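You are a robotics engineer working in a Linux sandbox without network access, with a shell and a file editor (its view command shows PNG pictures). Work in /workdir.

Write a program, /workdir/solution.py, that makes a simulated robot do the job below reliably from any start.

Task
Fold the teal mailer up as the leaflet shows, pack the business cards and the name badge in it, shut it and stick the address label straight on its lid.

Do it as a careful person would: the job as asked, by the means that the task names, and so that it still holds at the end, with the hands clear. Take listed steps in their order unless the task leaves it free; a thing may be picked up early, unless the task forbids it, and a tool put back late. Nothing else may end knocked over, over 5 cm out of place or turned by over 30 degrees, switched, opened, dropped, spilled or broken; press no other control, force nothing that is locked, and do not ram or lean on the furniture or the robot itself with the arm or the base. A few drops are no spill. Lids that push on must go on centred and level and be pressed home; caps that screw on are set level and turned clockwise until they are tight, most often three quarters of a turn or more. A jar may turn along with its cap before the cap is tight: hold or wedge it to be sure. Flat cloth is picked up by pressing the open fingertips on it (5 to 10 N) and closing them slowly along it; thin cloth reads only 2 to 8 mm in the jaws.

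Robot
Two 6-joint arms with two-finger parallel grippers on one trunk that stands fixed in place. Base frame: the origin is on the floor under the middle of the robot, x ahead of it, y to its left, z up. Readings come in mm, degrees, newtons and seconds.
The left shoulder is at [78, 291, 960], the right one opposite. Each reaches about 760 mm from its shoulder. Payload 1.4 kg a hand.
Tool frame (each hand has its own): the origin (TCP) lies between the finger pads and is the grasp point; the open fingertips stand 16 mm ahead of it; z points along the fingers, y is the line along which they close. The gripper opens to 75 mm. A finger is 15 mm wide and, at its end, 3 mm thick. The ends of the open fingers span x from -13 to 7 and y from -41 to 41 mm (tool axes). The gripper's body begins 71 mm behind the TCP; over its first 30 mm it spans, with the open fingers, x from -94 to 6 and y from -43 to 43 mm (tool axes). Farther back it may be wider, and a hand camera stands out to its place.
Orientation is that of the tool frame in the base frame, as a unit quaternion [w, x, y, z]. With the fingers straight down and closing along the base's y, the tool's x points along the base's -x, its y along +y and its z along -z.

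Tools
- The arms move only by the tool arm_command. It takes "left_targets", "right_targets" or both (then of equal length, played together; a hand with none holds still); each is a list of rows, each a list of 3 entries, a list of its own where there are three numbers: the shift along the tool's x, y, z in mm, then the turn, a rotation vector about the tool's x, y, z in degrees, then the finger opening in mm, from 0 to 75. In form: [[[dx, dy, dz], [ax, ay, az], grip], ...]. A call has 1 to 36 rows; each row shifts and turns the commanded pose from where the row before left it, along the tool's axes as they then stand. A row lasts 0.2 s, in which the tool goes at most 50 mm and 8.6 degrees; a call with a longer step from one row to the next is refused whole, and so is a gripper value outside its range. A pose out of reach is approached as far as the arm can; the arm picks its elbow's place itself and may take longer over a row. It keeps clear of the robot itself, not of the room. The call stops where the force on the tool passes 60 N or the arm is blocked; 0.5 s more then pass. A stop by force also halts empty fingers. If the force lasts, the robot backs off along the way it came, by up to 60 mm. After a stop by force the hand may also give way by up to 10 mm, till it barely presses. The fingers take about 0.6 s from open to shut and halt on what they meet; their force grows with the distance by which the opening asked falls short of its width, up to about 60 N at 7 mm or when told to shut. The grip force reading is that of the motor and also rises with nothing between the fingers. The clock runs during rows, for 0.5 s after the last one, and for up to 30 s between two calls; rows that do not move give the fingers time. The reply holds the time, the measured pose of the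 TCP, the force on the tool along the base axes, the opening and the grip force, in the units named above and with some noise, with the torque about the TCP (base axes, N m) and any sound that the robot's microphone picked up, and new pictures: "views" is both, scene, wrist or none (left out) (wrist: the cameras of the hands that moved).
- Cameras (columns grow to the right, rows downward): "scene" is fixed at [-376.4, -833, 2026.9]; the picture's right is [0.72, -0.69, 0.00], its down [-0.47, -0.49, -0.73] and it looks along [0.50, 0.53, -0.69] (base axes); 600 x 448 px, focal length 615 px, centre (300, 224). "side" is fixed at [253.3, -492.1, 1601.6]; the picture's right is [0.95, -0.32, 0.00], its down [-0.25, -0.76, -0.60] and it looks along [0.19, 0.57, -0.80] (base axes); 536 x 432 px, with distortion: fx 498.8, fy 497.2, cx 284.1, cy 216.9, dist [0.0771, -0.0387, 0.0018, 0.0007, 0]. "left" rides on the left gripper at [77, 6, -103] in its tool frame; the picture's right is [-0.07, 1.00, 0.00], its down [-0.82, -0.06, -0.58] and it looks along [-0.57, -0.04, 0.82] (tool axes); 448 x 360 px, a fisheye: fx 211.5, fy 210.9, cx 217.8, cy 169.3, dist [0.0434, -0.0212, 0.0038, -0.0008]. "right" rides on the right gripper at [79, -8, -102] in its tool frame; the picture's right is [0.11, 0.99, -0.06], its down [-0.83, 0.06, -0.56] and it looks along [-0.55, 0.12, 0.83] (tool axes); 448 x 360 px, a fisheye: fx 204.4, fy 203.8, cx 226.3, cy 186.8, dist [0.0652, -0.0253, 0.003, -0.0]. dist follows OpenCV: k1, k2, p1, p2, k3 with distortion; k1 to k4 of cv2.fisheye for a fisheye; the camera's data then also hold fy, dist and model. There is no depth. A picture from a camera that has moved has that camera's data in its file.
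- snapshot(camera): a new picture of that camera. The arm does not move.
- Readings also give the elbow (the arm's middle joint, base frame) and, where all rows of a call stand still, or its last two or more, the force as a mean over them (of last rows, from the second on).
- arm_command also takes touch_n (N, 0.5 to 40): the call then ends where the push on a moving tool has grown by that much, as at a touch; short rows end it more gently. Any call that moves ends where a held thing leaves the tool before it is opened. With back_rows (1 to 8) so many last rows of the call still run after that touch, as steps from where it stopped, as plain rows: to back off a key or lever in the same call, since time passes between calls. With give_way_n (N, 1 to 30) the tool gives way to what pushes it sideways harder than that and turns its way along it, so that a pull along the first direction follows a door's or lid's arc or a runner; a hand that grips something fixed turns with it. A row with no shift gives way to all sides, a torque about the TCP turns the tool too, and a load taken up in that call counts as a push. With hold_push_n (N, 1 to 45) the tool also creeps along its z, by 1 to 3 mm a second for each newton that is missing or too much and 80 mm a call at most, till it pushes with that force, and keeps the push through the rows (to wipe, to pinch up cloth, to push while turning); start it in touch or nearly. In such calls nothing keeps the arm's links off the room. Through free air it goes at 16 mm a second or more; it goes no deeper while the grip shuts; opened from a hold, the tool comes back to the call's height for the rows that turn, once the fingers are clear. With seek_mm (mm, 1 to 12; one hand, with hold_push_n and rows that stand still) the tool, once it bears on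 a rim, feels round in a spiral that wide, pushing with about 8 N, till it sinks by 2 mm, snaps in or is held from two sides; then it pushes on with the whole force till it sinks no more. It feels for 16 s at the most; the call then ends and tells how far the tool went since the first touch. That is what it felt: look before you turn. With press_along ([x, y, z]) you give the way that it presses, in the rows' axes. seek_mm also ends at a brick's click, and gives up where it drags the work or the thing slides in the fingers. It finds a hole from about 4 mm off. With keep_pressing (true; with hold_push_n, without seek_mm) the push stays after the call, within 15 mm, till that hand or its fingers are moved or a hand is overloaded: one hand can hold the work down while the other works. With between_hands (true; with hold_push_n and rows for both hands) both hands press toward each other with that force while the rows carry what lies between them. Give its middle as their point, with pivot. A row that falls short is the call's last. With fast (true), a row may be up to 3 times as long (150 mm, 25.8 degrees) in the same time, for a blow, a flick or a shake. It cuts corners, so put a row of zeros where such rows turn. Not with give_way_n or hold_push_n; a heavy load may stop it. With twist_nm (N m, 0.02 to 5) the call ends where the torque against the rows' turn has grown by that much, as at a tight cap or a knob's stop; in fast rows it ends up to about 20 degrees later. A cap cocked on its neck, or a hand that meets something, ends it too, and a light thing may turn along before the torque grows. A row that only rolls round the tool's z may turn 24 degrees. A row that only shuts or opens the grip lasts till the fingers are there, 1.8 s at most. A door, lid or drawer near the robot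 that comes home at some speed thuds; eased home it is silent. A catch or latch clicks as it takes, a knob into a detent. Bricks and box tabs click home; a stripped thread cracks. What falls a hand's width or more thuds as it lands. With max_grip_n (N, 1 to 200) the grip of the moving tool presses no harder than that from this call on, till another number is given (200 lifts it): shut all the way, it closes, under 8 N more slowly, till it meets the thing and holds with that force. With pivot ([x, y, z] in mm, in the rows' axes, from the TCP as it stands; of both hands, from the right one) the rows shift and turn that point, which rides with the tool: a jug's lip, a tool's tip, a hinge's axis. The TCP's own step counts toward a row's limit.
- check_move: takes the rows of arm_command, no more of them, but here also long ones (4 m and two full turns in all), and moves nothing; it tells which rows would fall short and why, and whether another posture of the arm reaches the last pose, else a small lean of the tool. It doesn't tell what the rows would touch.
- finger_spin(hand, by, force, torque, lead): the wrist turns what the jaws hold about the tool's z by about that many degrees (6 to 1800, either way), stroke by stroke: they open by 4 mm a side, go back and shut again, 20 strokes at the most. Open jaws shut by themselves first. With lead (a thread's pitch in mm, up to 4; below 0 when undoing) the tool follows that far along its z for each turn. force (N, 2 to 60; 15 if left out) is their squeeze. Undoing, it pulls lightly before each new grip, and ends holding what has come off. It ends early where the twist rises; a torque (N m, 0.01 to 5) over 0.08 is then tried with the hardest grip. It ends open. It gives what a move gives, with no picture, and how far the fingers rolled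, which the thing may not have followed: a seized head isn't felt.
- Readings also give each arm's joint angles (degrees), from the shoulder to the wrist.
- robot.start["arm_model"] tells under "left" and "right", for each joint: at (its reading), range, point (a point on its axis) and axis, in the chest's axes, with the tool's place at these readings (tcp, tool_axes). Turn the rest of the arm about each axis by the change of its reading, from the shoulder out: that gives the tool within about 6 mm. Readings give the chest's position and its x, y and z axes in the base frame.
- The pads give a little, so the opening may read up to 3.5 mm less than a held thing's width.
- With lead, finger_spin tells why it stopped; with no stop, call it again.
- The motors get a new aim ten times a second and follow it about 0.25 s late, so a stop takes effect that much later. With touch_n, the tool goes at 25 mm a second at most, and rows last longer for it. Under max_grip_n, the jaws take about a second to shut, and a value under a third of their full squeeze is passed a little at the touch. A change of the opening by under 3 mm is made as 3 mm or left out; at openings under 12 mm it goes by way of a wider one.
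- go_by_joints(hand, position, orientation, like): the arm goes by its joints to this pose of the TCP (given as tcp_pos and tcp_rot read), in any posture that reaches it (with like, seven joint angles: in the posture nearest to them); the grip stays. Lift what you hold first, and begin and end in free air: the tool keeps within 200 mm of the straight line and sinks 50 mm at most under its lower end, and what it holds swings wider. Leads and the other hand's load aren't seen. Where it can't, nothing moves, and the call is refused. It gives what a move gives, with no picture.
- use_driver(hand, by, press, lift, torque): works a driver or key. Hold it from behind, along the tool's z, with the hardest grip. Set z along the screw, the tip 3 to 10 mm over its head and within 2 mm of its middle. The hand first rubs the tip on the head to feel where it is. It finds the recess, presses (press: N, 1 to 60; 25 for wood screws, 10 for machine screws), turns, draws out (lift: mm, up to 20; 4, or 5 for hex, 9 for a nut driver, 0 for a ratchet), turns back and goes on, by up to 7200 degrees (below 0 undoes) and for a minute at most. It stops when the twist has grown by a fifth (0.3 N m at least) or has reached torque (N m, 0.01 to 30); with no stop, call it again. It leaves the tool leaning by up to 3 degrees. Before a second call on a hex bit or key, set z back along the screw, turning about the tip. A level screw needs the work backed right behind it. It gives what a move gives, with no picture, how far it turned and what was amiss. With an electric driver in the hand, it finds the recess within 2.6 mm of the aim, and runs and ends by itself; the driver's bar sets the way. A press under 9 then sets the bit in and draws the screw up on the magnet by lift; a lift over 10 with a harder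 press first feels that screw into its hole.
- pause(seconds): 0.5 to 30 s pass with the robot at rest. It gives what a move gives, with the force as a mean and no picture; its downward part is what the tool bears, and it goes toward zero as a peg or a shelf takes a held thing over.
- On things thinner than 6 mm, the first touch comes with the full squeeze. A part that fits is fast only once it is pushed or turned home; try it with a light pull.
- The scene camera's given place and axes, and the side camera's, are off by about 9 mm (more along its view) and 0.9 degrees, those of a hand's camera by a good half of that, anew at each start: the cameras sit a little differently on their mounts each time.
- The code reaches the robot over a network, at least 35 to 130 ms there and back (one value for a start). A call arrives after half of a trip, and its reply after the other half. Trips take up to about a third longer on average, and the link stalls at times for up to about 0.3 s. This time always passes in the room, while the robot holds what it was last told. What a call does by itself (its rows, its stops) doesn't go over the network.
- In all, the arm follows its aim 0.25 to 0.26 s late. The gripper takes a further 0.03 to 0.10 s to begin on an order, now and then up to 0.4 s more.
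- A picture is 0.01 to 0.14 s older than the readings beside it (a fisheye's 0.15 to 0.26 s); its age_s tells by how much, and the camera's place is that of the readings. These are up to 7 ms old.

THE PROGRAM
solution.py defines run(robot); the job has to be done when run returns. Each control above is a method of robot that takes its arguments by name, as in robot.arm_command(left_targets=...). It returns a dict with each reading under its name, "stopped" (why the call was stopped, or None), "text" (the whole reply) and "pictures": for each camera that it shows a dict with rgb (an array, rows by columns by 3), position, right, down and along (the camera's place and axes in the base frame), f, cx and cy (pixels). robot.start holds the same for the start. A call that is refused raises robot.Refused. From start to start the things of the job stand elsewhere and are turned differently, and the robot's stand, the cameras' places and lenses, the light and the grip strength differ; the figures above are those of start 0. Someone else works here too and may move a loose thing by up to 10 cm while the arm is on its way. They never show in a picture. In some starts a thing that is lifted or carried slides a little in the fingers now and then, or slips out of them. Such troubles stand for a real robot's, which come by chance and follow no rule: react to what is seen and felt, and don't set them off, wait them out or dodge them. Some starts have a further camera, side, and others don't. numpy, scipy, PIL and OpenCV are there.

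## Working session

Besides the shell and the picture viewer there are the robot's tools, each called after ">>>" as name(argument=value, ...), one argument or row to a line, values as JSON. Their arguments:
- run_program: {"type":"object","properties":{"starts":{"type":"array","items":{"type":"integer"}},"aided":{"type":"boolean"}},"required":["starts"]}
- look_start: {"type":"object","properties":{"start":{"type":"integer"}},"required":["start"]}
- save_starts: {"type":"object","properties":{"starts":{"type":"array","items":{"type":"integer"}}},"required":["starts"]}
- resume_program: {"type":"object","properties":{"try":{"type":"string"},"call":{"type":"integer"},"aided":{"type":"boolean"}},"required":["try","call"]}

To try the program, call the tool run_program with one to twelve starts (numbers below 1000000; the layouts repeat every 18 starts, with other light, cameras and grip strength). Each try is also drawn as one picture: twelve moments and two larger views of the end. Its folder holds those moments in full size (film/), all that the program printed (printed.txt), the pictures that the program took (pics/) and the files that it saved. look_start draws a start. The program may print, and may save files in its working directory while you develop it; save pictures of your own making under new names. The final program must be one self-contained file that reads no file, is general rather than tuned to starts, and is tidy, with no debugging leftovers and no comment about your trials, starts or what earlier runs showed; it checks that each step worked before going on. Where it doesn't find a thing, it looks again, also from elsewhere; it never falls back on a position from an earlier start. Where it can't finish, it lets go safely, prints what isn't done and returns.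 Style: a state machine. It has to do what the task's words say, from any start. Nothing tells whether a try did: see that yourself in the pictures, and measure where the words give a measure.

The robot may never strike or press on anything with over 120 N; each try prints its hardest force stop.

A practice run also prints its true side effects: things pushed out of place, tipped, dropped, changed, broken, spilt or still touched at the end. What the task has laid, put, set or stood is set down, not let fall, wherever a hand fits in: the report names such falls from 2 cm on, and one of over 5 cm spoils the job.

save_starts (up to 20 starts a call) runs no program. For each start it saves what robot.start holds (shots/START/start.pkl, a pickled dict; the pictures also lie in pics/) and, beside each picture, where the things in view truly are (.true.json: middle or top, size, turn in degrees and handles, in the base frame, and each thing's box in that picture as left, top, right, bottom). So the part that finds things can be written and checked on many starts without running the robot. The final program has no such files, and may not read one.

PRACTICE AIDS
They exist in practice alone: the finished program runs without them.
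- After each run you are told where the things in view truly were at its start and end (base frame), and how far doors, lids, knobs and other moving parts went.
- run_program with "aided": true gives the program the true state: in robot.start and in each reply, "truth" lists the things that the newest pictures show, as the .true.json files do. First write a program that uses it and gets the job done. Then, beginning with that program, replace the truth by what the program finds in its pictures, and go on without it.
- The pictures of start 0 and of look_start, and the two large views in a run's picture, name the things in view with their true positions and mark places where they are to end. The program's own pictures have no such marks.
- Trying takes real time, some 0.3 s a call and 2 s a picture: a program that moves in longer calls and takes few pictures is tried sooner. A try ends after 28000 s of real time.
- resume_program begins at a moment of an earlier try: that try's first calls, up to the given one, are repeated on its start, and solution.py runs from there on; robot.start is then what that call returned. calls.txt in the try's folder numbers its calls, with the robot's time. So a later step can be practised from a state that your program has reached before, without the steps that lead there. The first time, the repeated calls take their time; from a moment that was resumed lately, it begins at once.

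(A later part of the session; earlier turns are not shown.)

```bash
cd /workdir/s && cat dev.py offd.py mkdata.py mk.sh; cat 50_bench.py 74_worker.py
```

```text
# ---- DEV
import pickle, time, traceback, zlib, base64, io, builtins
np.set_printoptions(precision=1, suppress=True, linewidth=200)
def print(*a, end='\n'): open('out.txt', 'a').write(' '.join(('%.1f' % x if isinstance(x, (float, np.floating)) else str(x)) for x in a) + end)
def LOG(*a): print('   ', *[{k[0]: int(v) for k, v in x.items()} if isinstance(x, dict) else x for x in a])
SHORT = lambda n: ''.join(w[0] for w in n.split()) if ' ' in n else n[:2].replace('li', 'LID')
TN = {'front': 'front wall', 'back': 'back wall', 'lid': 'lid', 'flap': 'tuck flap'}
for _s in HANDS: TN.update({f'{_s} {a}': f'{_s} {b}' for a, b in (('front ear',) * 2, ('back ear',) * 2, ('wing', 'lid wing'), ('outer', 'outer wall'), ('top', 'wall top'), ('inner', 'inner wall'))})
TN = {k: 'teal mailer ' + v for k, v in TN.items()}; TN['floor'] = 'teal mailer'
TC = {'floor': (0, 0), 'lid': (0, 166.7), 'flap': (0, 246.5), 'back': (0, 83.9), 'front': (0, -83.9)}
for _s in HANDS: TC.update({f'{_s} {n}': (SIDE[_s] * x, y) for n, (x, y) in {'wing': (114.2, 168.2), 'back ear': (122.6, 82.4), 'front ear': (122.6, -82.4), 'outer': (129.8, 0), 'top': (161.2, 0), 'inner': (192, 0)}.items()})
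def true_mailer(T, fresh, old=None):
    ang = np.array([T[TN[n]].get('now', 0) if TN[n] in fresh or (old is None and TN[n] in T) else (0 if old is None else old[n]) for n in PANEL], float)
    m = Mailer(np.eye(4), ang); N = [n for n in PANEL if TN[n] in fresh and all(TN[PANELS[k].name] in fresh for k in hangs_on(PANEL[n]))]
    f = T['teal mailer']
    for n in PANEL:
        kids = [k for k in PANEL if k != n and MOVED_BY[PANEL[k], PANEL[n]] and TN[k] in fresh]
        if kids and TN[n] not in fresh and 'teal mailer' in fresh:
            p = m.moved(shift(*f['centre']) @ turn(Z, f['yaw']))
            ang[PANEL[n]] = min(range(0, 120, 2), key=lambda a: sum(norm(place(p.folded({n: a}).frames[PANEL[k]] @ shift(*TC[k], 0)) - T[TN[k]]['centre']) for k in kids))
    if len(N) < 4: return Mailer(shift(*f['centre']) @ turn(Z, f['yaw']), ang)
    A = np.array([place(m.frames[PANEL[n]] @ shift(*TC[n], 0)) for n in N]); B = np.array([T[TN[n]]['centre'] for n in N])
    R = turn(Z, np.degrees(np.angle((((B - B.mean(0))[:, :2] @ [1, 1j]) * ((A - A.mean(0))[:, :2] @ [1, 1j]).conj()).sum())))
    return Mailer(shift(*B.mean(0)) @ R @ shift(*-A.mean(0)), ang)
def brief(m, g=None): return '%d,%d,%d/%.0f ' % (*place(m.pose).round(), yaw_of(m.pose)) + ' '.join('%s=%.0f' % (SHORT(n), m[n]) for n in PANEL if (abs(m[n]) > 2.5 if g is None else abs(m[n] - g.get(n, 0)) > 3.5 and not g.update({n: m[n]})))
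class Tap:
    def __init__(s, r): s.r = r; s.start = r.start; s.Refused = r.Refused; s.n = 0; s.t = 0; s.log = []; s.T = {}; s.age = {}; s.states = []; s.tracks = []; s.note('start', {}, r.start)
    def note(s, name, k, r):
        for t in r.get('truth', []):
            o = s.T.get(t['name'])
            if o and 'mailer' not in t['name'] and 'slat' not in t['name'] and t['name'] not in JOB.packed and JOB.hands[RIGHT].load is None and norm(np.subtract(o['centre'], t['centre'])[:2]) > 8: print('   ~#%d' % s.n, t['name'], np.int32(t['centre']), int(t.get('yaw', 0)), t.get('tilt'))
            s.T[t['name']] = t; s.age[t['name']] = s.n
        s.t = r['time_s'] if 'time_s' in r else s.t
        j = globals().get('JOB')
        s.log.append((s.n, name, k, {a: ({c: {u: v for u, v in p.items() if u != 'rgb'} for c, p in b.items()} if a == 'pictures' else b) for a, b in r.items() if a != 'text'},
                      j and {h: (j.hands[h].command, j.hands[h].wanted, j.hands[h].aim.pose, j.hands[h].aim.force, j.hands[h].errors) for h in HANDS}))
        ex = [f'{a}: {r[a]}'.split('; the comm')[0].replace('stopped: stopped in', 'stop')[:110] for a in r if (a not in s.start or a == 'stopped') and not a.startswith(('stopped ', 'stops ')) and r[a] is not None and not any(w in a for w in ('allow', 'mean', 'truth', 'taken'))]
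        if ex: print('   !#%d' % s.n, *ex)
    def fresh(s, n): return {k for k, a in s.age.items() if a >= n}
    def __getattr__(s, name):
        def call(**k):
            if name == 'arm_command' and globals().get('FILM'): k['views'] = 'scene'
            r = getattr(s.r, name)(**k); s.n += 1; s.note(name, k, r); return r
        return call
class _P(pickle.Pickler):
    def persistent_id(s, o):
        if isinstance(o, Tap): return 'TAP'
        if isinstance(o, type) and globals().get(o.__name__) is o and o.__name__ != 'Counter': return o.__name__
class _U(pickle.Unpickler):
    def persistent_load(s, n): return globals()[n]
def dump_job(j):
    d = j.bench.distances; j.bench.distances = None; f = io.BytesIO(); _P(f).dump(j); j.bench.distances = d; return zlib.compress(f.getvalue())
def load_job(b):
    j = _U(io.BytesIO(zlib.decompress(b))).load(); j.bench.set_clutter(j.bench.clutter)
    f = Job(type('R', (), {'start': dict(TAP.start, pictures={h: {'rgb': np.random.rand(30, 30, 3)} for h in HANDS})}))
    for get in (lambda j: j, lambda j: j.bench, lambda j: j.hands, lambda j: j.eyes, lambda j: j.worker, lambda j: j.hands[LEFT], lambda j: j.hands[RIGHT]):
        for k, v in vars(get(f)).items(): vars(get(j)).setdefault(k, v)
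    return j
def save(): pickle.dump(TAP.log, open('log.pkl', 'wb')); pickle.dump((TAP.states, TAP.tracks), open('states.pkl', 'wb'))
def hook(cls, name):
    def deco(f): old = getattr(cls, name); setattr(cls, name, lambda s, *a, **k: f(old, s, *a, **k))
    return deco
@hook(Job, 'advance')
def _(old, s):
    TAP.states.append((TAP.t, TAP.n, s.state, dump_job(s))); print('#%d t%.0f' % (TAP.n, TAP.t), s.state)
    if s.state == STOP or len(TAP.states) > LIMIT: raise SystemExit
    old(s)
@hook(Hands, 'look')
def _(old, s, hand): v = old(s, hand); v.n = TAP.n; return v
@hook(Eyes, 'survey')
def _(old, s):
    old(s); s.G = s.bench.mailer.pose @ inv(true_mailer(TAP.T, TAP.fresh(0)).pose) if TAP.T else None
    LOG('M', brief(s.bench.mailer), 'edge', place(s.bench.corner), yaw_of(s.bench.corner))
@hook(Eyes, 'track')
def _(old, s, views, unsure):
    g = s.bench.mailer; t = None
    if TAP.T and s.G is not None: t = true_mailer(TAP.T, TAP.fresh(min(v.n for v in views)), g); t = t.moved(s.G @ t.pose); LOG('T', brief(t, SHOWN))
    TAP.tracks.append(([v.n for v in views], list(unsure), (g.pose, g.angles), t and (t.pose, t.angles), JOB.state))
    if USE_TRUTH: s.bench.mailer = t.moved(shift(0, 0, s.bench.height + 1.1 - t.pose[2, 3]) @ t.pose); return
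    r = old(s, views, unsure); LOG('M', brief(s.bench.mailer)); return r
@hook(Worker, 'play')
def _(old, s, script, frame, leans=None):
    on = VERBOSE and (VERBOSE == 1 or JOB.state in VERBOSE)
    if on and CHUNK and (not CHUNK_IF or eval(CHUNK_IF)): script = [st._replace(ways=st.ways[k:k + CHUNK], routed=st.routed and k == 0, **({} if k + CHUNK >= len(st.ways) else dict(width=None, rest=0, folds={}))) for st in script for k in range(0, len(st.ways), CHUNK)]
    for st in script:
        try: old(s, [st._replace(rest=0)], frame, leans)
        finally:
            a = s.hands[st.hand]; o = ''
            if on:
                n = TAP.n + 1
                for c in CAMS: TAP.snapshot(camera={'own': st.hand, 'other': OTHER[st.hand]}.get(c, c))
                if TAP.T:
                    f = TAP.T['teal mailer']
                    o = 'M%d,%d/%d/%d ' % (*carry(inv(s.bench.mailer.pose) @ JOB.eyes.G, [f['centre']])[0, :2].round(), round(wrap(f['yaw'] + yaw_of(JOB.eyes.G) - yaw_of(s.bench.mailer.pose))), f['tilt']) + ' '.join('%s=%.0f' % (SHORT(k), TAP.T[TN[k]]['now']) for k in PANEL if k != 'floor' and TN[k] in TAP.fresh(n) and abs(TAP.T[TN[k]]['now'] - s.bench.mailer[k]) > 3)
                print('     .%d' % TAP.n, st.hand[0], 'e%d,%d,%d' % tuple((place(a.pose - a.aim.pose) @ frame[:3, :3]).round()), 'w%.1f' % a.width, o)
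        if st.rest: s.hands.wait(st.rest)
SHOWN = {}; CHUNK = 0; CHUNK_IF = ''; CAMS = ('scene',)
RESUME = []; PATCH = ''; STOP = None; LIMIT = 999; USE_TRUTH = False; VERBOSE = 0
def run(robot):
    global TAP, JOB
    TAP = Tap(robot); t0 = time.time()
    try:
        if RESUME:
            TAP.t, TAP.n, _, b = min(RESUME, key=lambda r: abs(r[0] - robot.start['time_s'])); JOB = load_job(b); JOB.visits.clear(); exec(PATCH, globals())
        else: JOB = Job(TAP)
        JOB.run()
    except SystemExit: pass
    except Exception: print('\n'.join(l for l in traceback.format_exc(-3).split('\n') if '^^' not in l and '~~' not in l))
    print('#%d t%.0f real %.0f cpu %.0f' % (TAP.n, TAP.t, time.time() - t0, time.process_time()))
    save()
# exec(open('offd.py').read()): modules + dev helpers in one namespace
exec(open('/workdir/s/off.py').read())
_src=open('/workdir/s/dev.py').read();exec(_src[:_src.index("@hook(Job, 'advance')")].replace("def print(","def print_("))
TAP=None
def job_at(run,s,call=None,k=None):
    S=pickle.load(open(rdir(run,s)+'/states.pkl','rb'))[0];e=S[k] if k is not None else [e for e in S if e[1]==call][-1]
    j=_U(io.BytesIO(zlib.decompress(e[3]))).load();j.bench.set_clutter(j.bench.clutter);return j
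def why(j,sc,F):
    t,le=j.worker.judge_at_mailer(sc,F);o=[round(float(t)),'site',int(j.site_costs(F[None])[0])]
    for h,l in le.items():
        P,g=key_ways(sc,h);q,m=joints_for(h,F@P@turn(Y,l));c,r=body_spheres(h,q,g);D=j.bench.distance(c,(MAILER,)+ITEMS)-r;a,b=np.unravel_index(D.argmin(),D.shape);k=m.argmin()
        o+=['|',h[0],'lean',int(l),'margin',int(m.min()),np.int32(q[k]),'gap',int(D.min()),'s%d'%b,np.int32(c[a,b])]
    print(*o)
def cases(pat='*'): return [c for f in sorted(glob.glob(f'/workdir/w/cases/{pat}.pkl'),key=lambda f:int(os.path.basename(f).split('_')[0])) for c in pickle.load(open(f,'rb'))]
def case_views(c):
    V=[]
    for f,lens,pose,white,hand,joints in c['views']:
        rgb=cv2.imread(f)[...,::-1];v=View(dict(lens,rgb=rgb,position=place(pose),along=pose[:3,2],right=pose[:3,0]),white);v.hand=hand;v.joints=joints;v.rgb=rgb;V.append(v)
    return V
def drawn(v,*ms,crop=(40,0,408,250),k=1):
    im=np.uint8(255*(v.colour/1.15).clip(0,1)**.75);im=cv2.resize(im,None,fx=k,fy=k,interpolation=cv2.INTER_CUBIC)
    for m,col in zip(ms,((255,0,0),(255,255,0))):
        for x,y in ((v.project(m.edges()[0])+.5)*k-.5).round().astype(int):
            if 0<=y<im.shape[0] and 0<=x<im.shape[1]: im[y,x]=col
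    return im[int(crop[1]*k):int(crop[3]*k),int(crop[0]*k):int(crop[2]*k)]
# collects tracking cases of aided runs into /workdir/w/cases/*.pkl
exec(open('offd.py').read())
os.makedirs('/workdir/w/cases',exist_ok=True)
for d in sorted(glob.glob('/workdir/runs/*_start*')):
    run,s=map(int,os.path.basename(d).split('_start'));f=f'/workdir/w/cases/{run}_{s}.pkl'
    if run<56 or os.path.exists(f) or not os.path.exists(d+'/states.pkl'): continue
    tr=pickle.load(open(d+'/states.pkl','rb'))[1];C=[]
    if tr:
        L,arms,V=runviews(run,s);N={v.n:v for v in V}
        for ns,uns,g,t,st in tr:
            if all(n in N for n in ns): C.append(dict(id=f'{run}_{s}_{ns[-1]}',state=st,unsure=uns,guess=g,truth=t,views=[(N[n].file,N[n].lens,N[n].pose,arms[N[n].hand].white,N[n].hand,N[n].joints) for n in ns]))
    pickle.dump(C,open(f,'wb'));print(run,s,len(C),end=' | ')
# mk.sh "python settings" [rundir call]...
cd /workdir/s; cat [0-9]*.py dev.py > ../solution.py; echo "$1" >> ../solution.py; shift
while [ -n "$1" ]; do python3 -c "
import pickle,glob
S=pickle.load(open(glob.glob('/workdir/runs/$1')[0]+'/states.pkl','rb'))[0];print('RESUME +=',[[s for s in S if s[1]==$2][0]])" >> ../solution.py; shift 2; done
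python3 -m pyflakes ../solution.py 2>/dev/null | grep -v "redefinition\|imported but" | head; python3 -c "import ast;ast.parse(open('/workdir/solution.py').read())"
# ----------------------------------------------------------------------------------- the bench

CELL = 10.0
GRID_X, GRID_Y, GRID_Z = np.arange(100, 901, CELL), np.arange(-800, 801, CELL), np.arange(0, 401, CELL)
GRID = level_points(GRID_X, GRID_Y, 0)
LOW_CLUTTER, TALL_CLUTTER = 40, 320     # heights taken for what lies in front and stands at the back
BACK_OF_BENCH = 375
MAILER = 'mailer'


class Bench:
    """What is known of the bench: its top, and all that stands on it."""

    def __init__(self):
        self.corner = shift(200, 800, SHOULDER[LEFT][Z] - 200)      # front left, x pointing back
        self.mailer = None
        self.things = {}
        self.set_clutter(np.where(GRID[..., X] > 650, 400, 80))

    @property
    def height(self):
        return place(self.corner)[Z]

    def set_clutter(self, heights):
        """Takes the height of what stands on each cell, and reckons the distances from it."""
        self.clutter = heights
        self.distances = CELL * (ndimage.distance_transform_edt(GRID_Z >= heights[..., None]) - 0.5).astype(np.float32)

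    def inset(self, points):
        """How far points lie within the edges of the top."""
        local = (points - place(self.corner)) @ self.corner[:3, :3]
        return np.minimum(local[..., X], -local[..., Y])

    def distance(self, points, ignoring=()):
        """Distance from the clutter, the robot's trunk, the things and the mailer."""
        blocks = list(TRUNK_BLOCKS) + [thing.block() for name, thing in self.things.items() if name not in ignoring]
        if self.mailer and MAILER not in ignoring:
            blocks += self.mailer.blocks()
        cells = np.moveaxis(points - [GRID_X[0], GRID_Y[0], self.height], -1, 0) / CELL
        distance = ndimage.map_coordinates(self.distances, cells, order=1, mode='nearest')
        for block in blocks:
            distance = np.minimum(distance, distance_to_block(points, *block))
        return distance

    def above_top(self, points):
        return np.hypot(np.maximum(points[..., Z] - self.height, 0), np.minimum(self.inset(points), 0))

    def clearance(self, centres, radii):
        return (np.minimum(self.distance(centres), self.above_top(centres)) - radii).min(-1)


# ------------------------------------------------------------------------------ playing scripts

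LEANS = np.array([0, -6, 6, -12, 12, -18, 18, -24, 24.0])      # about the line on which the jaws close
NO_LEAN = LEANS[:1]
TIP_SPHERES = np.r_[0:4, 10:14]


def key_ways(script, hand):
    """Poses and openings that stand for all of a hand's waypoints."""
    ways = [way for step in script if step.hand == hand for way in step.ways]
    marks = np.array([(way.pose[:3] * [70, 70, 70, 1]).ravel() for way in ways])
    chosen = [0]
    while (gaps := norm(marks[:, None] - marks[chosen], axis=-1).min(1)).max() > 22:
        chosen.append(gaps.argmax())
    return np.array([ways[k].pose for k in chosen]), np.array([ways[k].grip for k in chosen])


class Worker:
    """Judges where a script can be played, and plays it."""

    def __init__(self, hands):
        self.hands, self.bench = hands, hands.bench

    def strains(self, hand, poses, grips, ignoring, frames=None, blocks=()):
        """For each pose: 0 if it is well in reach and clear of everything, else the more the worse."""
        joints, margin = joints_for(hand, poses)
        centres, radii = body_spheres(hand, joints, grips)
        gaps = (self.bench.distance(centres, ignoring) - radii).min(-1)
        above = np.delete(self.bench.above_top(centres) - radii, TIP_SPHERES, -1).min(-1)
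        for block in blocks:
            hand_gaps = distance_to_block(carry(inv(frames), centres), *block) - radii
            gaps = np.minimum(gaps, 10 + hand_gaps[..., 2 * len(FINGER_SPHERES):].min(-1) / 3)
        return 4 * np.maximum(6 - margin, 0) + 3 * np.maximum(12 - gaps, 0) + 3 * np.maximum(2 - above, 0)

    def judge(self, script, frames, ignoring, leans=NO_LEAN, blocks=()):
        """For each frame, the strain of a script played there, and each hand's best lean."""
        total, best, frames = 0, {}, frames[..., None, :, :]
        for hand in {step.hand for step in script}:
            poses, grips = key_ways(script, hand)
            strains = np.array([self.strains(hand, frames @ poses @ turn(Y, lean), grips, ignoring, frames, blocks).max(-1)
                                + 0.3 * abs(lean) for lean in leans])
            total, best[hand] = total + strains.min(0), leans[strains.argmin(0)]
        return total, best

    def judge_at_mailer(self, script, sites, leans=LEANS):
        """Judges a script in the mailer's frame; a lid that it leaves standing is in the wrists' way."""
        bent = [PANEL[name] for step in script for name in step.folds]
        standing = MOVED_BY[:, PANEL['lid']] & ~MOVED_BY[:, bent].any(1)
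        blocks = list(itertools.compress(self.bench.mailer.moved(np.eye(4)).blocks(), standing))
        return self.judge(script, sites, (MAILER,) + ITEMS, leans, blocks)

    def sweeps(self, script, frame, leans):
        """For each hand, the spheres (x, y, z, radius) that cover its arm's way through a script."""
        spheres = {}
        for hand, lean in leans.items():
            poses, grips = key_ways(script, hand)
            centres, radii = body_spheres(hand, joints_for(hand, frame @ poses @ turn(Y, lean))[0], grips)
            spheres[hand] = np.c_[centres.reshape(-1, 3), np.tile(radii, len(poses))]
        return spheres

    def withdraw(self, hand):
        """Lets go of the mailer, if the hand is at it, and draws the fingers out the way they point."""
        arm = self.hands[hand]
        arm.squeeze = FULL_SQUEEZE
        if self.bench.clearance(*arm.spheres(arm.joints, arm.width)) > 20:
            return
        here, opening = arm.pose, min(arm.width + 22, WIDE_OPEN) if arm.width > arm.aim.grip + 0.3 else arm.width
        poses = shift(*(60 * unit(UP * np.c_[[0.3, 0.8, 2, 6]] - here[:3, 2])).T) @ here
        strains = self.strains(hand, poses, opening, (MAILER,) + ITEMS)
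        self.hands.follow(hand, [Way(here, arm.aim.grip)] + [Way(here, opening)] * 3 + [Way(poses[strains.argmin()], opening)])

    def play(self, script, frame, leans=None):
        for step in script:
            lean = turn(Y, leans[step.hand] if leans else 0)
            ways = [way._replace(pose=frame @ way.pose @ lean, force=frame[:3, :3] @ way.force) for way in step.ways]
            if step.routed:
                self.hands.go(step.hand, ways[0].pose, ways[0].grip)
                self.hands.settle(step.hand)
                ways = ways[1:]
            self.hands.follow(step.hand, ways)
            if step.firm:
                self.hands.press_on(step.hand)
            if step.width and not step.width[0] < self.hands[step.hand].width < step.width[1]:
                raise Setback(f'the {step.hand} hand does not hold what it should')
            if step.rest:
                self.hands.wait(step.rest)
            self.bench.mailer = self.bench.mailer.folded(step.folds)
```

```bash
cd /workdir/s && cat 60_motion.py; cat off.py
```

```text
# -------------------------------------------------------------------------------------- moving

Way = namedtuple('Way', 'pose grip force speed', defaults=(0.0, (0, 0, 0), 12.0))
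Way.__doc__ = """A waypoint: fingertip pose, opening, force to exert, and mm a row on the way there."""
ROW_SHIFT, ROW_TURN, CALL_ROWS = 48.0, 8.3, 36
FULL_SQUEEZE, GENTLE_SQUEEZE = 200, 12


class Arm:
    """One arm: what it was told, what it reads, and how its readings differ from the truth."""

    def __init__(self, hand, reply):
        self.hand = hand
        self.errors = ERROR_MEAN.copy()
        self.white = white_of(reply['pictures'][hand]['rgb'])
        self.squeeze = FULL_SQUEEZE
        self.load = None                        # the thing held, posed in the fingertips' frame
        self.read(reply)
        self.aim = Way(self.pose, WIDE_OPEN)
        self.restart()

    def read(self, reply):
        w, x, y, z = reply[self.hand + '_tcp_rot']
        self.reading = (shift(*reply[self.hand + '_tcp_pos']) @ spin(np.degrees(Rotation.from_quat([x, y, z, w]).as_rotvec()))
                        @ shift(0, 0, TIP_BEYOND_TCP))
        self.joints = joints_for(self.hand, self.reading)[0]
        self.width, self.grip_force = reply[self.hand + '_gripper_width'], reply[self.hand + '_gripper_force']

    def restart(self):
        """Takes the measured pose as the commanded one, as the robot does after a stop."""
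        self.command, self.wanted, self.lead = self.reading, self.joints, np.zeros(6)
        self.aim = Way(self.pose, self.aim.grip)

    @property
    def pose(self):
        return true_tip_pose(self.hand, self.joints, self.errors)

    def joints_to_reach(self, poses):
        """The motor angles at which the fingertips truly are at these poses."""
        joints = joints_for(self.hand, poses)[0]
        for _ in range(3):
            nominal = tip_pose(self.hand, joints) @ inv(true_tip_pose(self.hand, joints, self.errors)) @ poses
            joints = joints_for(self.hand, nominal)[0]
        return joints

    def view(self, picture):
        view = View(picture, self.white)
        view.hand, view.joints, view.reading = self.hand, self.joints, self.reading
        self.correct(view)
        return view

    def correct(self, view):
        view.pose = true_camera_pose(self.hand, view.joints, view.told_pose, self.errors)

    def spheres(self, joints, grip, upper_arm=False):
        """The spheres that cover the arm and what it holds."""
        centres, radii = body_spheres(self.hand, joints, grip, upper_arm)
        if self.load is None:
            return centres, radii
        return np.concatenate([centres, carry(tip_pose(self.hand, joints), self.load.corners())], -2), np.r_[radii, [10] * 8]

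    def commands(self, ways):
        """Poses to command for these row-sized steps, led ahead for friction and for the force."""
        joints = self.joints_to_reach(np.array([way.pose for way in ways]))
        frames = link_frames(self.hand, joints)
        torques = joint_torques(self.hand, frames, place(frames[:, 6]), [way.force for way in ways])
        led = joints + torques / JOINT_STIFFNESS
        for row, wanted in zip(led, joints):
            change = wanted - self.wanted
            self.lead = self.lead + np.clip(np.sign(change) * JOINT_DRAG - self.lead, -np.abs(change), np.abs(change))
            self.wanted = wanted
            row += self.lead
        self.aim = ways[-1]
        return tip_pose(self.hand, np.clip(led, JOINT_LOW + 0.7, JOINT_HIGH - 0.7))

    def row_toward(self, pose, grip):
        """One row that goes as far toward a commanded pose as a row may, and whether it arrives."""
        tcp = shift(0, 0, -TIP_BEYOND_TCP)
        step = inv(self.command @ tcp) @ pose @ tcp
        offset, rotvec = place(step), rotvec_of(step)
        excess = max(1.0, norm(offset) / ROW_SHIFT, norm(rotvec) / ROW_TURN)
        self.command = self.command @ tcp @ shift(*offset / excess) @ spin(rotvec / excess) @ inv(tcp)
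        return [(offset / excess).tolist(), (rotvec / excess).tolist(), float(np.clip(grip, 0, WIDE_OPEN))], excess == 1


def in_rows(starts, plans):
    """Cuts the hands' waypoints into steps of one row each, in step with each other."""
    steps = {hand: [] for hand in plans}
    last = dict(starts)
    for ways in zip(*plans.values()):
        legs = [(last[hand], way) for hand, way in zip(plans, ways)]
        count = 1
        for a, b in legs:
            distance, angle = apart(a.pose, b.pose)
            count = max(count, distance / b.speed, angle / min(7.5, 0.6 * b.speed), norm(np.subtract(a.force, b.force)) / 3)
        fractions = np.linspace(0, 1, int(np.ceil(count - 1e-6)) + 1)[1:]
        for hand, (a, b) in zip(plans, legs):
            steps[hand] += [Way(pose, b.grip, a.force + part * np.subtract(b.force, a.force))
                            for pose, part in zip(blend(a.pose, b.pose, fractions), fractions)]
            last[hand] = b
    return steps


def lookout(hand, x, y, height):
    out = np.array([x - SHOULDER[hand][X], y - SHOULDER[hand][Y], 0])
    return shift(x, y, height) @ facing(-UP + unit(out) * (norm(out) - 220) / 400, -out)


class Hands:
    """Both arms, moved in true fingertip poses and kept clear of what the bench model holds."""

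    def __init__(self, robot, bench):
        self.robot, self.bench = robot, bench
        self.arms = {hand: Arm(hand, robot.start) for hand in HANDS}
        self.random = np.random.default_rng(0)
        self.clicks = 0

    def __getitem__(self, hand):
        return self.arms[hand]

    def take(self, reply):
        for arm in self.arms.values():
            if arm.hand + '_tcp_pos' in reply:
                arm.read(reply)
        self.clicks += str(reply.get('heard', '')).count('click')
        return reply

    def look(self, hand):
        return self[hand].view(self.take(self.robot.snapshot(camera=hand))['pictures'][hand])

    def wait(self, seconds):
        self.take(self.robot.pause(seconds=seconds))

    def play(self, steps):
        """Sends row-sized steps in one call; tells how many of them were done."""
        commands = {hand: self[hand].commands(ways) for hand, ways in steps.items()}
        rows, origins = {hand: [] for hand in steps}, []
        done = 0
        while done < len(next(iter(steps.values()))) and len(origins) < CALL_ROWS:
            arrived = True
            for hand, ways in steps.items():
                row, there = self[hand].row_toward(commands[hand][done], ways[done].grip)
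                rows[hand].append(row)
                arrived &= there
            origins.append(done)
            done += arrived
        reply = self.take(self.robot.arm_command(max_grip_n=min(self[hand].squeeze for hand in rows),
                                                 **{hand + '_targets': rows[hand] for hand in rows}))
        short = [hand for hand in steps if any(key.startswith(hand) and 'reach' in key for key in reply)]
        if not reply['stopped'] and not short:
            return done
        for hand in HANDS if reply['stopped'] else short:
            self[hand].restart()
        if 'left the tool' not in str(reply['stopped']):
            raise Setback(reply['stopped'] or 'a pose was out of reach')
        row = [int(word) for word in reply['stopped'].split() if word.isdigit()] + [1]
        return origins[min(row[0], len(origins)) - 1] + 1

    def together(self, plans):
        """Moves the hands through their waypoints, of which each has equally many."""
        steps = in_rows({hand: self[hand].aim for hand in plans}, plans)
        while any(steps.values()):
            done = self.play({hand: ways[:CALL_ROWS] for hand, ways in steps.items()})
            steps = {hand: ways[done:] for hand, ways in steps.items()}

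    def follow(self, hand, ways):
        self.together({hand: ways})

    def settle(self, hand, tolerance=1.5):
        """Leads the command on, in free air, till the hand has really arrived."""
        arm = self[hand]
        for _ in range(2):
            if apart(arm.pose, arm.aim.pose)[0] < tolerance:
                return
            arm.lead = np.clip(arm.lead + 0.8 * (arm.wanted - arm.joints), -1.5, 1.5)
            self.follow(hand, [arm.aim])

    def press_on(self, hand):
        """Leads a pushing hand on by what it lags behind its aim."""
        arm = self[hand]
        goal, push = arm.aim.pose, unit(arm.aim.force)
        for _ in range(3):
            lag = min(place(goal - arm.pose) @ push, 12)
            if lag < 1.2:
                return
            self.follow(hand, [arm.aim._replace(pose=shift(*lag * push) @ arm.aim.pose, speed=5)])

    def let_go(self, hand, slack):
        """Halves a hand's push and squeeze without moving it, opens the jaws, and ends the push."""
        arm = self[hand]
        here, opening = arm.pose, min(arm.width + slack, WIDE_OPEN)
        eased = Way(blend(arm.aim.pose, here, [0.55])[0], max(arm.width - 3.2, arm.aim.grip), 0.5 * np.array(arm.aim.force))
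        self.follow(hand, [eased] * 2 + [eased._replace(grip=opening)] * 3 + [Way(here, opening)])

    def clearance(self, hand, joints, grip):
        """The least gap between an arm at these angles and anything else."""
        other = self[OTHER[hand]]
        spheres = self[hand].spheres(joints, grip)
        return np.minimum(self.bench.clearance(*spheres),
                          sphere_gap(spheres, other.spheres(joints_for(other.hand, other.pose)[0], other.width, True)))

    def route(self, hand, goal, grip, margin):
        """A clear way through joint space to a pose, as a list of joint angles, or None."""
        ends = np.array([self[hand].aim.pose, goal])
        count = 260
        vias = blend(*ends, np.clip(self.random.uniform(-0.3, 1.3, count), 0, 1))
        vias[:, :3, 3] += (self.random.normal([-20, -30 * SIDE[hand], 70], 70, (count, 3))
                           * self.random.uniform(0.2, 1.6, (count, 1)))
        backed = [pose for d in (25, 60, 110) for end in ends for pose in (shift(0, 0, d) @ end, end @ shift(0, 0, -d))]
        nodes, reach = joints_for(hand, np.concatenate([ends, backed, vias]))
        gaps = self.clearance(hand, nodes, grip)

        def is_clear(joints):
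            away = norm(place(tip_pose(hand, joints))[:, None] - place(ends), axis=-1)
            return self.clearance(hand, joints, grip) > np.minimum((gaps[:2] - 3 + 0.2 * away).min(1), margin)

        nodes = nodes[(is_clear(nodes) & (reach > 7)) | (np.arange(len(nodes)) < 2)]
        tips = place(tip_pose(hand, nodes))
        lengths = norm(tips[:, None] - tips, axis=-1) + 2 * np.abs(nodes[:, None] - nodes).max(-1)
        costs, checked = lengths + 60, set()
        for _ in range(500):
            total, before = csgraph.dijkstra(costs, indices=0, return_predecessors=True)
            if np.isinf(total[1]):
                break
            chain = [1]
            while chain[0]:
                chain.insert(0, before[chain[0]])
            for a, b in zip(chain, chain[1:]):
                if (a, b) not in checked and not is_clear(np.linspace(nodes[a], nodes[b], int(lengths[a, b] / 14) + 3)).all():
                    costs[a, b] = costs[b, a] = np.inf
                    costs[:, [node for node in (a, b) if node > 1]] += 12
                    break
                checked.add((a, b))
            else:
                return nodes[chain]
        return None

    def go(self, hand, pose, grip=None, speed=36.0):
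        """Takes a hand through free air to a pose."""
        grip = self[hand].aim.grip if grip is None else grip
        if joints_for(hand, pose)[1] < -3:
            raise Setback('a pose is out of reach')
        for margin in (22, 12, 6):
            route = self.route(hand, pose, grip, margin)
            if route is not None:
                break
        else:
            raise Setback('there is no clear way')
        poses = tip_pose(hand, np.vstack([np.linspace(a, b, 120) for a, b in zip(route, route[1:])]))
        steps = inv(poses[:-1]) @ poses[1:]
        effort = np.r_[0, np.cumsum(np.maximum(norm(place(steps), axis=1) / speed, norm(rotvec_of(steps), axis=1) / 7.2))]
        paces = np.r_[0.35, 0.7, np.ones(int(effort[-1])), 0.6, 0.3, 0.1]
        marks = np.searchsorted(effort, np.cumsum(paces)[:-1] / paces.sum() * effort[-1])
        self.follow(hand, [Way(step, grip, speed=ROW_SHIFT) for step in list(poses[marks]) + [pose]])

    def park(self, hand):
        self.go(hand, lookout(hand, 300, -380 * SIDE[hand], 1020))

    def make_way(self, hand, poses):
        """Parks the other hand if it is in the way of these poses."""
        other = self[OTHER[hand]]
        spheres = self[hand].spheres(joints_for(hand, poses)[0], WIDE_OPEN / 2, True)
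        if sphere_gap(spheres, other.spheres(other.joints, other.width, True)).min() < 25:
            self.park(other.hand)


# offline helpers: exec the modules, load a run's log as views
import glob,pickle,sys,os,time
exec(''.join(open(f).read() for f in sorted(glob.glob('/workdir/s/[0-9]*.py'))))
np.set_printoptions(precision=2,suppress=True,linewidth=200)
def rdir(run,s): return glob.glob(f'/workdir/runs/{run:03d}_start{s}')[0]
def starts(run): return sorted(int(d.split('start')[1]) for d in glob.glob(f'/workdir/runs/{run:03d}_start*'))
def getlog(run,s,pics=True):
    d=rdir(run,s);L=pickle.load(open(d+'/log.pkl','rb'))
    if pics:
        for c in('left','right','scene','side'):
            P=[e[3]['pictures'][c] for e in L if c in e[3].get('pictures',{})];F=sorted(glob.glob(f'{d}/pics/*_{c}.png'))
            for p,f in zip(P[::-1],F[::-1]): p['rgb']=cv2.imread(f)[...,::-1];p['file']=f
    return L
def getviews(L,arms=None):
    arms=arms or {h:Arm(h,L[0][3]) for h in HANDS};V=[];T={}
    for n,name,k,r,_ in L:
        for t in r.get('truth',[]): T[t['name']]=t
        for h in HANDS:
            if h+'_tcp_pos' in r: arms[h].read(r)
            if name!='start' and h in r.get('pictures',{}): v=arms[h].view(r['pictures'][h]);v.n=n;v.T=dict(T);v.file=r['pictures'][h]['file'];V.append(v)
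    return arms,V,T
CEN={'teal mailer':(0,0),'lid':(0,166.7),'tuck flap':(0,246.5),'back wall':(0,83.9),'front wall':(0,-83.9)}
for sd,sg in SIDE.items():
    for n,(x,y) in {'lid wing':(114.2,168.2),'back ear':(122.6,82.4),'front ear':(122.6,-82.4),'outer wall':(129.8,0),'wall top':(161.2,0),'inner wall':(192,0)}.items(): CEN[sd+' '+n]=(sg*x,y)
def flatpose(T):
    A,B=map(np.array,zip(*[(CEN[n],t['centre']) for t in T.values() for n in [t['name'].replace('teal mailer ','')] if n in CEN]))
    R=turn(Z,np.degrees(np.angle((((B-B.mean(0))[:,:2]@[1,1j])*((A-A.mean(0))@[1,1j]).conj()).sum())))
    return shift(*B.mean(0))@R@shift(*-A.mean(0),0)
def tile(ims,cols,name='/workdir/w/a.png'):
    ims=[(np.clip(i,0,1)*255).astype(np.uint8) if i.dtype!=np.uint8 else i for i in ims];ims=[np.dstack([i]*3) if i.ndim==2 else i for i in ims]
    h=max(i.shape[0] for i in ims)+2;w=max(i.shape[1] for i in ims)+2;W=np.zeros((h*-(-len(ims)//cols),w*cols,3),np.uint8)
    for k,i in enumerate(ims): W[k//cols*h:k//cols*h+i.shape[0],k%cols*w:k%cols*w+i.shape[1]]=i
    cv2.imwrite(name,W[...,::-1])

def calviews(run,s):
    L=getlog(run,s);arms,V,T=getviews(L);er,blank=pickle.load(open(f'/tmp/cal{s}.pkl','rb'))
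    for h,e in zip(HANDS,er): arms[h].errors=e
    for v in V: arms[v.hand].correct(v)
    return arms,V,T,blank,blank@inv(flatpose(T))
def runviews(run,s):
    L=getlog(run,s)
    F=sorted(glob.glob(f'/workdir/runs/*_start{s}/pics/000_left.png'));F=[f for f in F if os.path.exists(f.replace('left','right'))][0]
    arms={h:Arm(h,dict(L[0][3],pictures={h:{'rgb':cv2.imread(F.replace('left',h))[...,::-1]}})) for h in HANDS}
    arms,V,T=getviews(L,arms)
    for h in HANDS: arms[h].errors=L[-1][4][h][4]
    for v in V: arms[v.hand].correct(v)
    return L,arms,V
```

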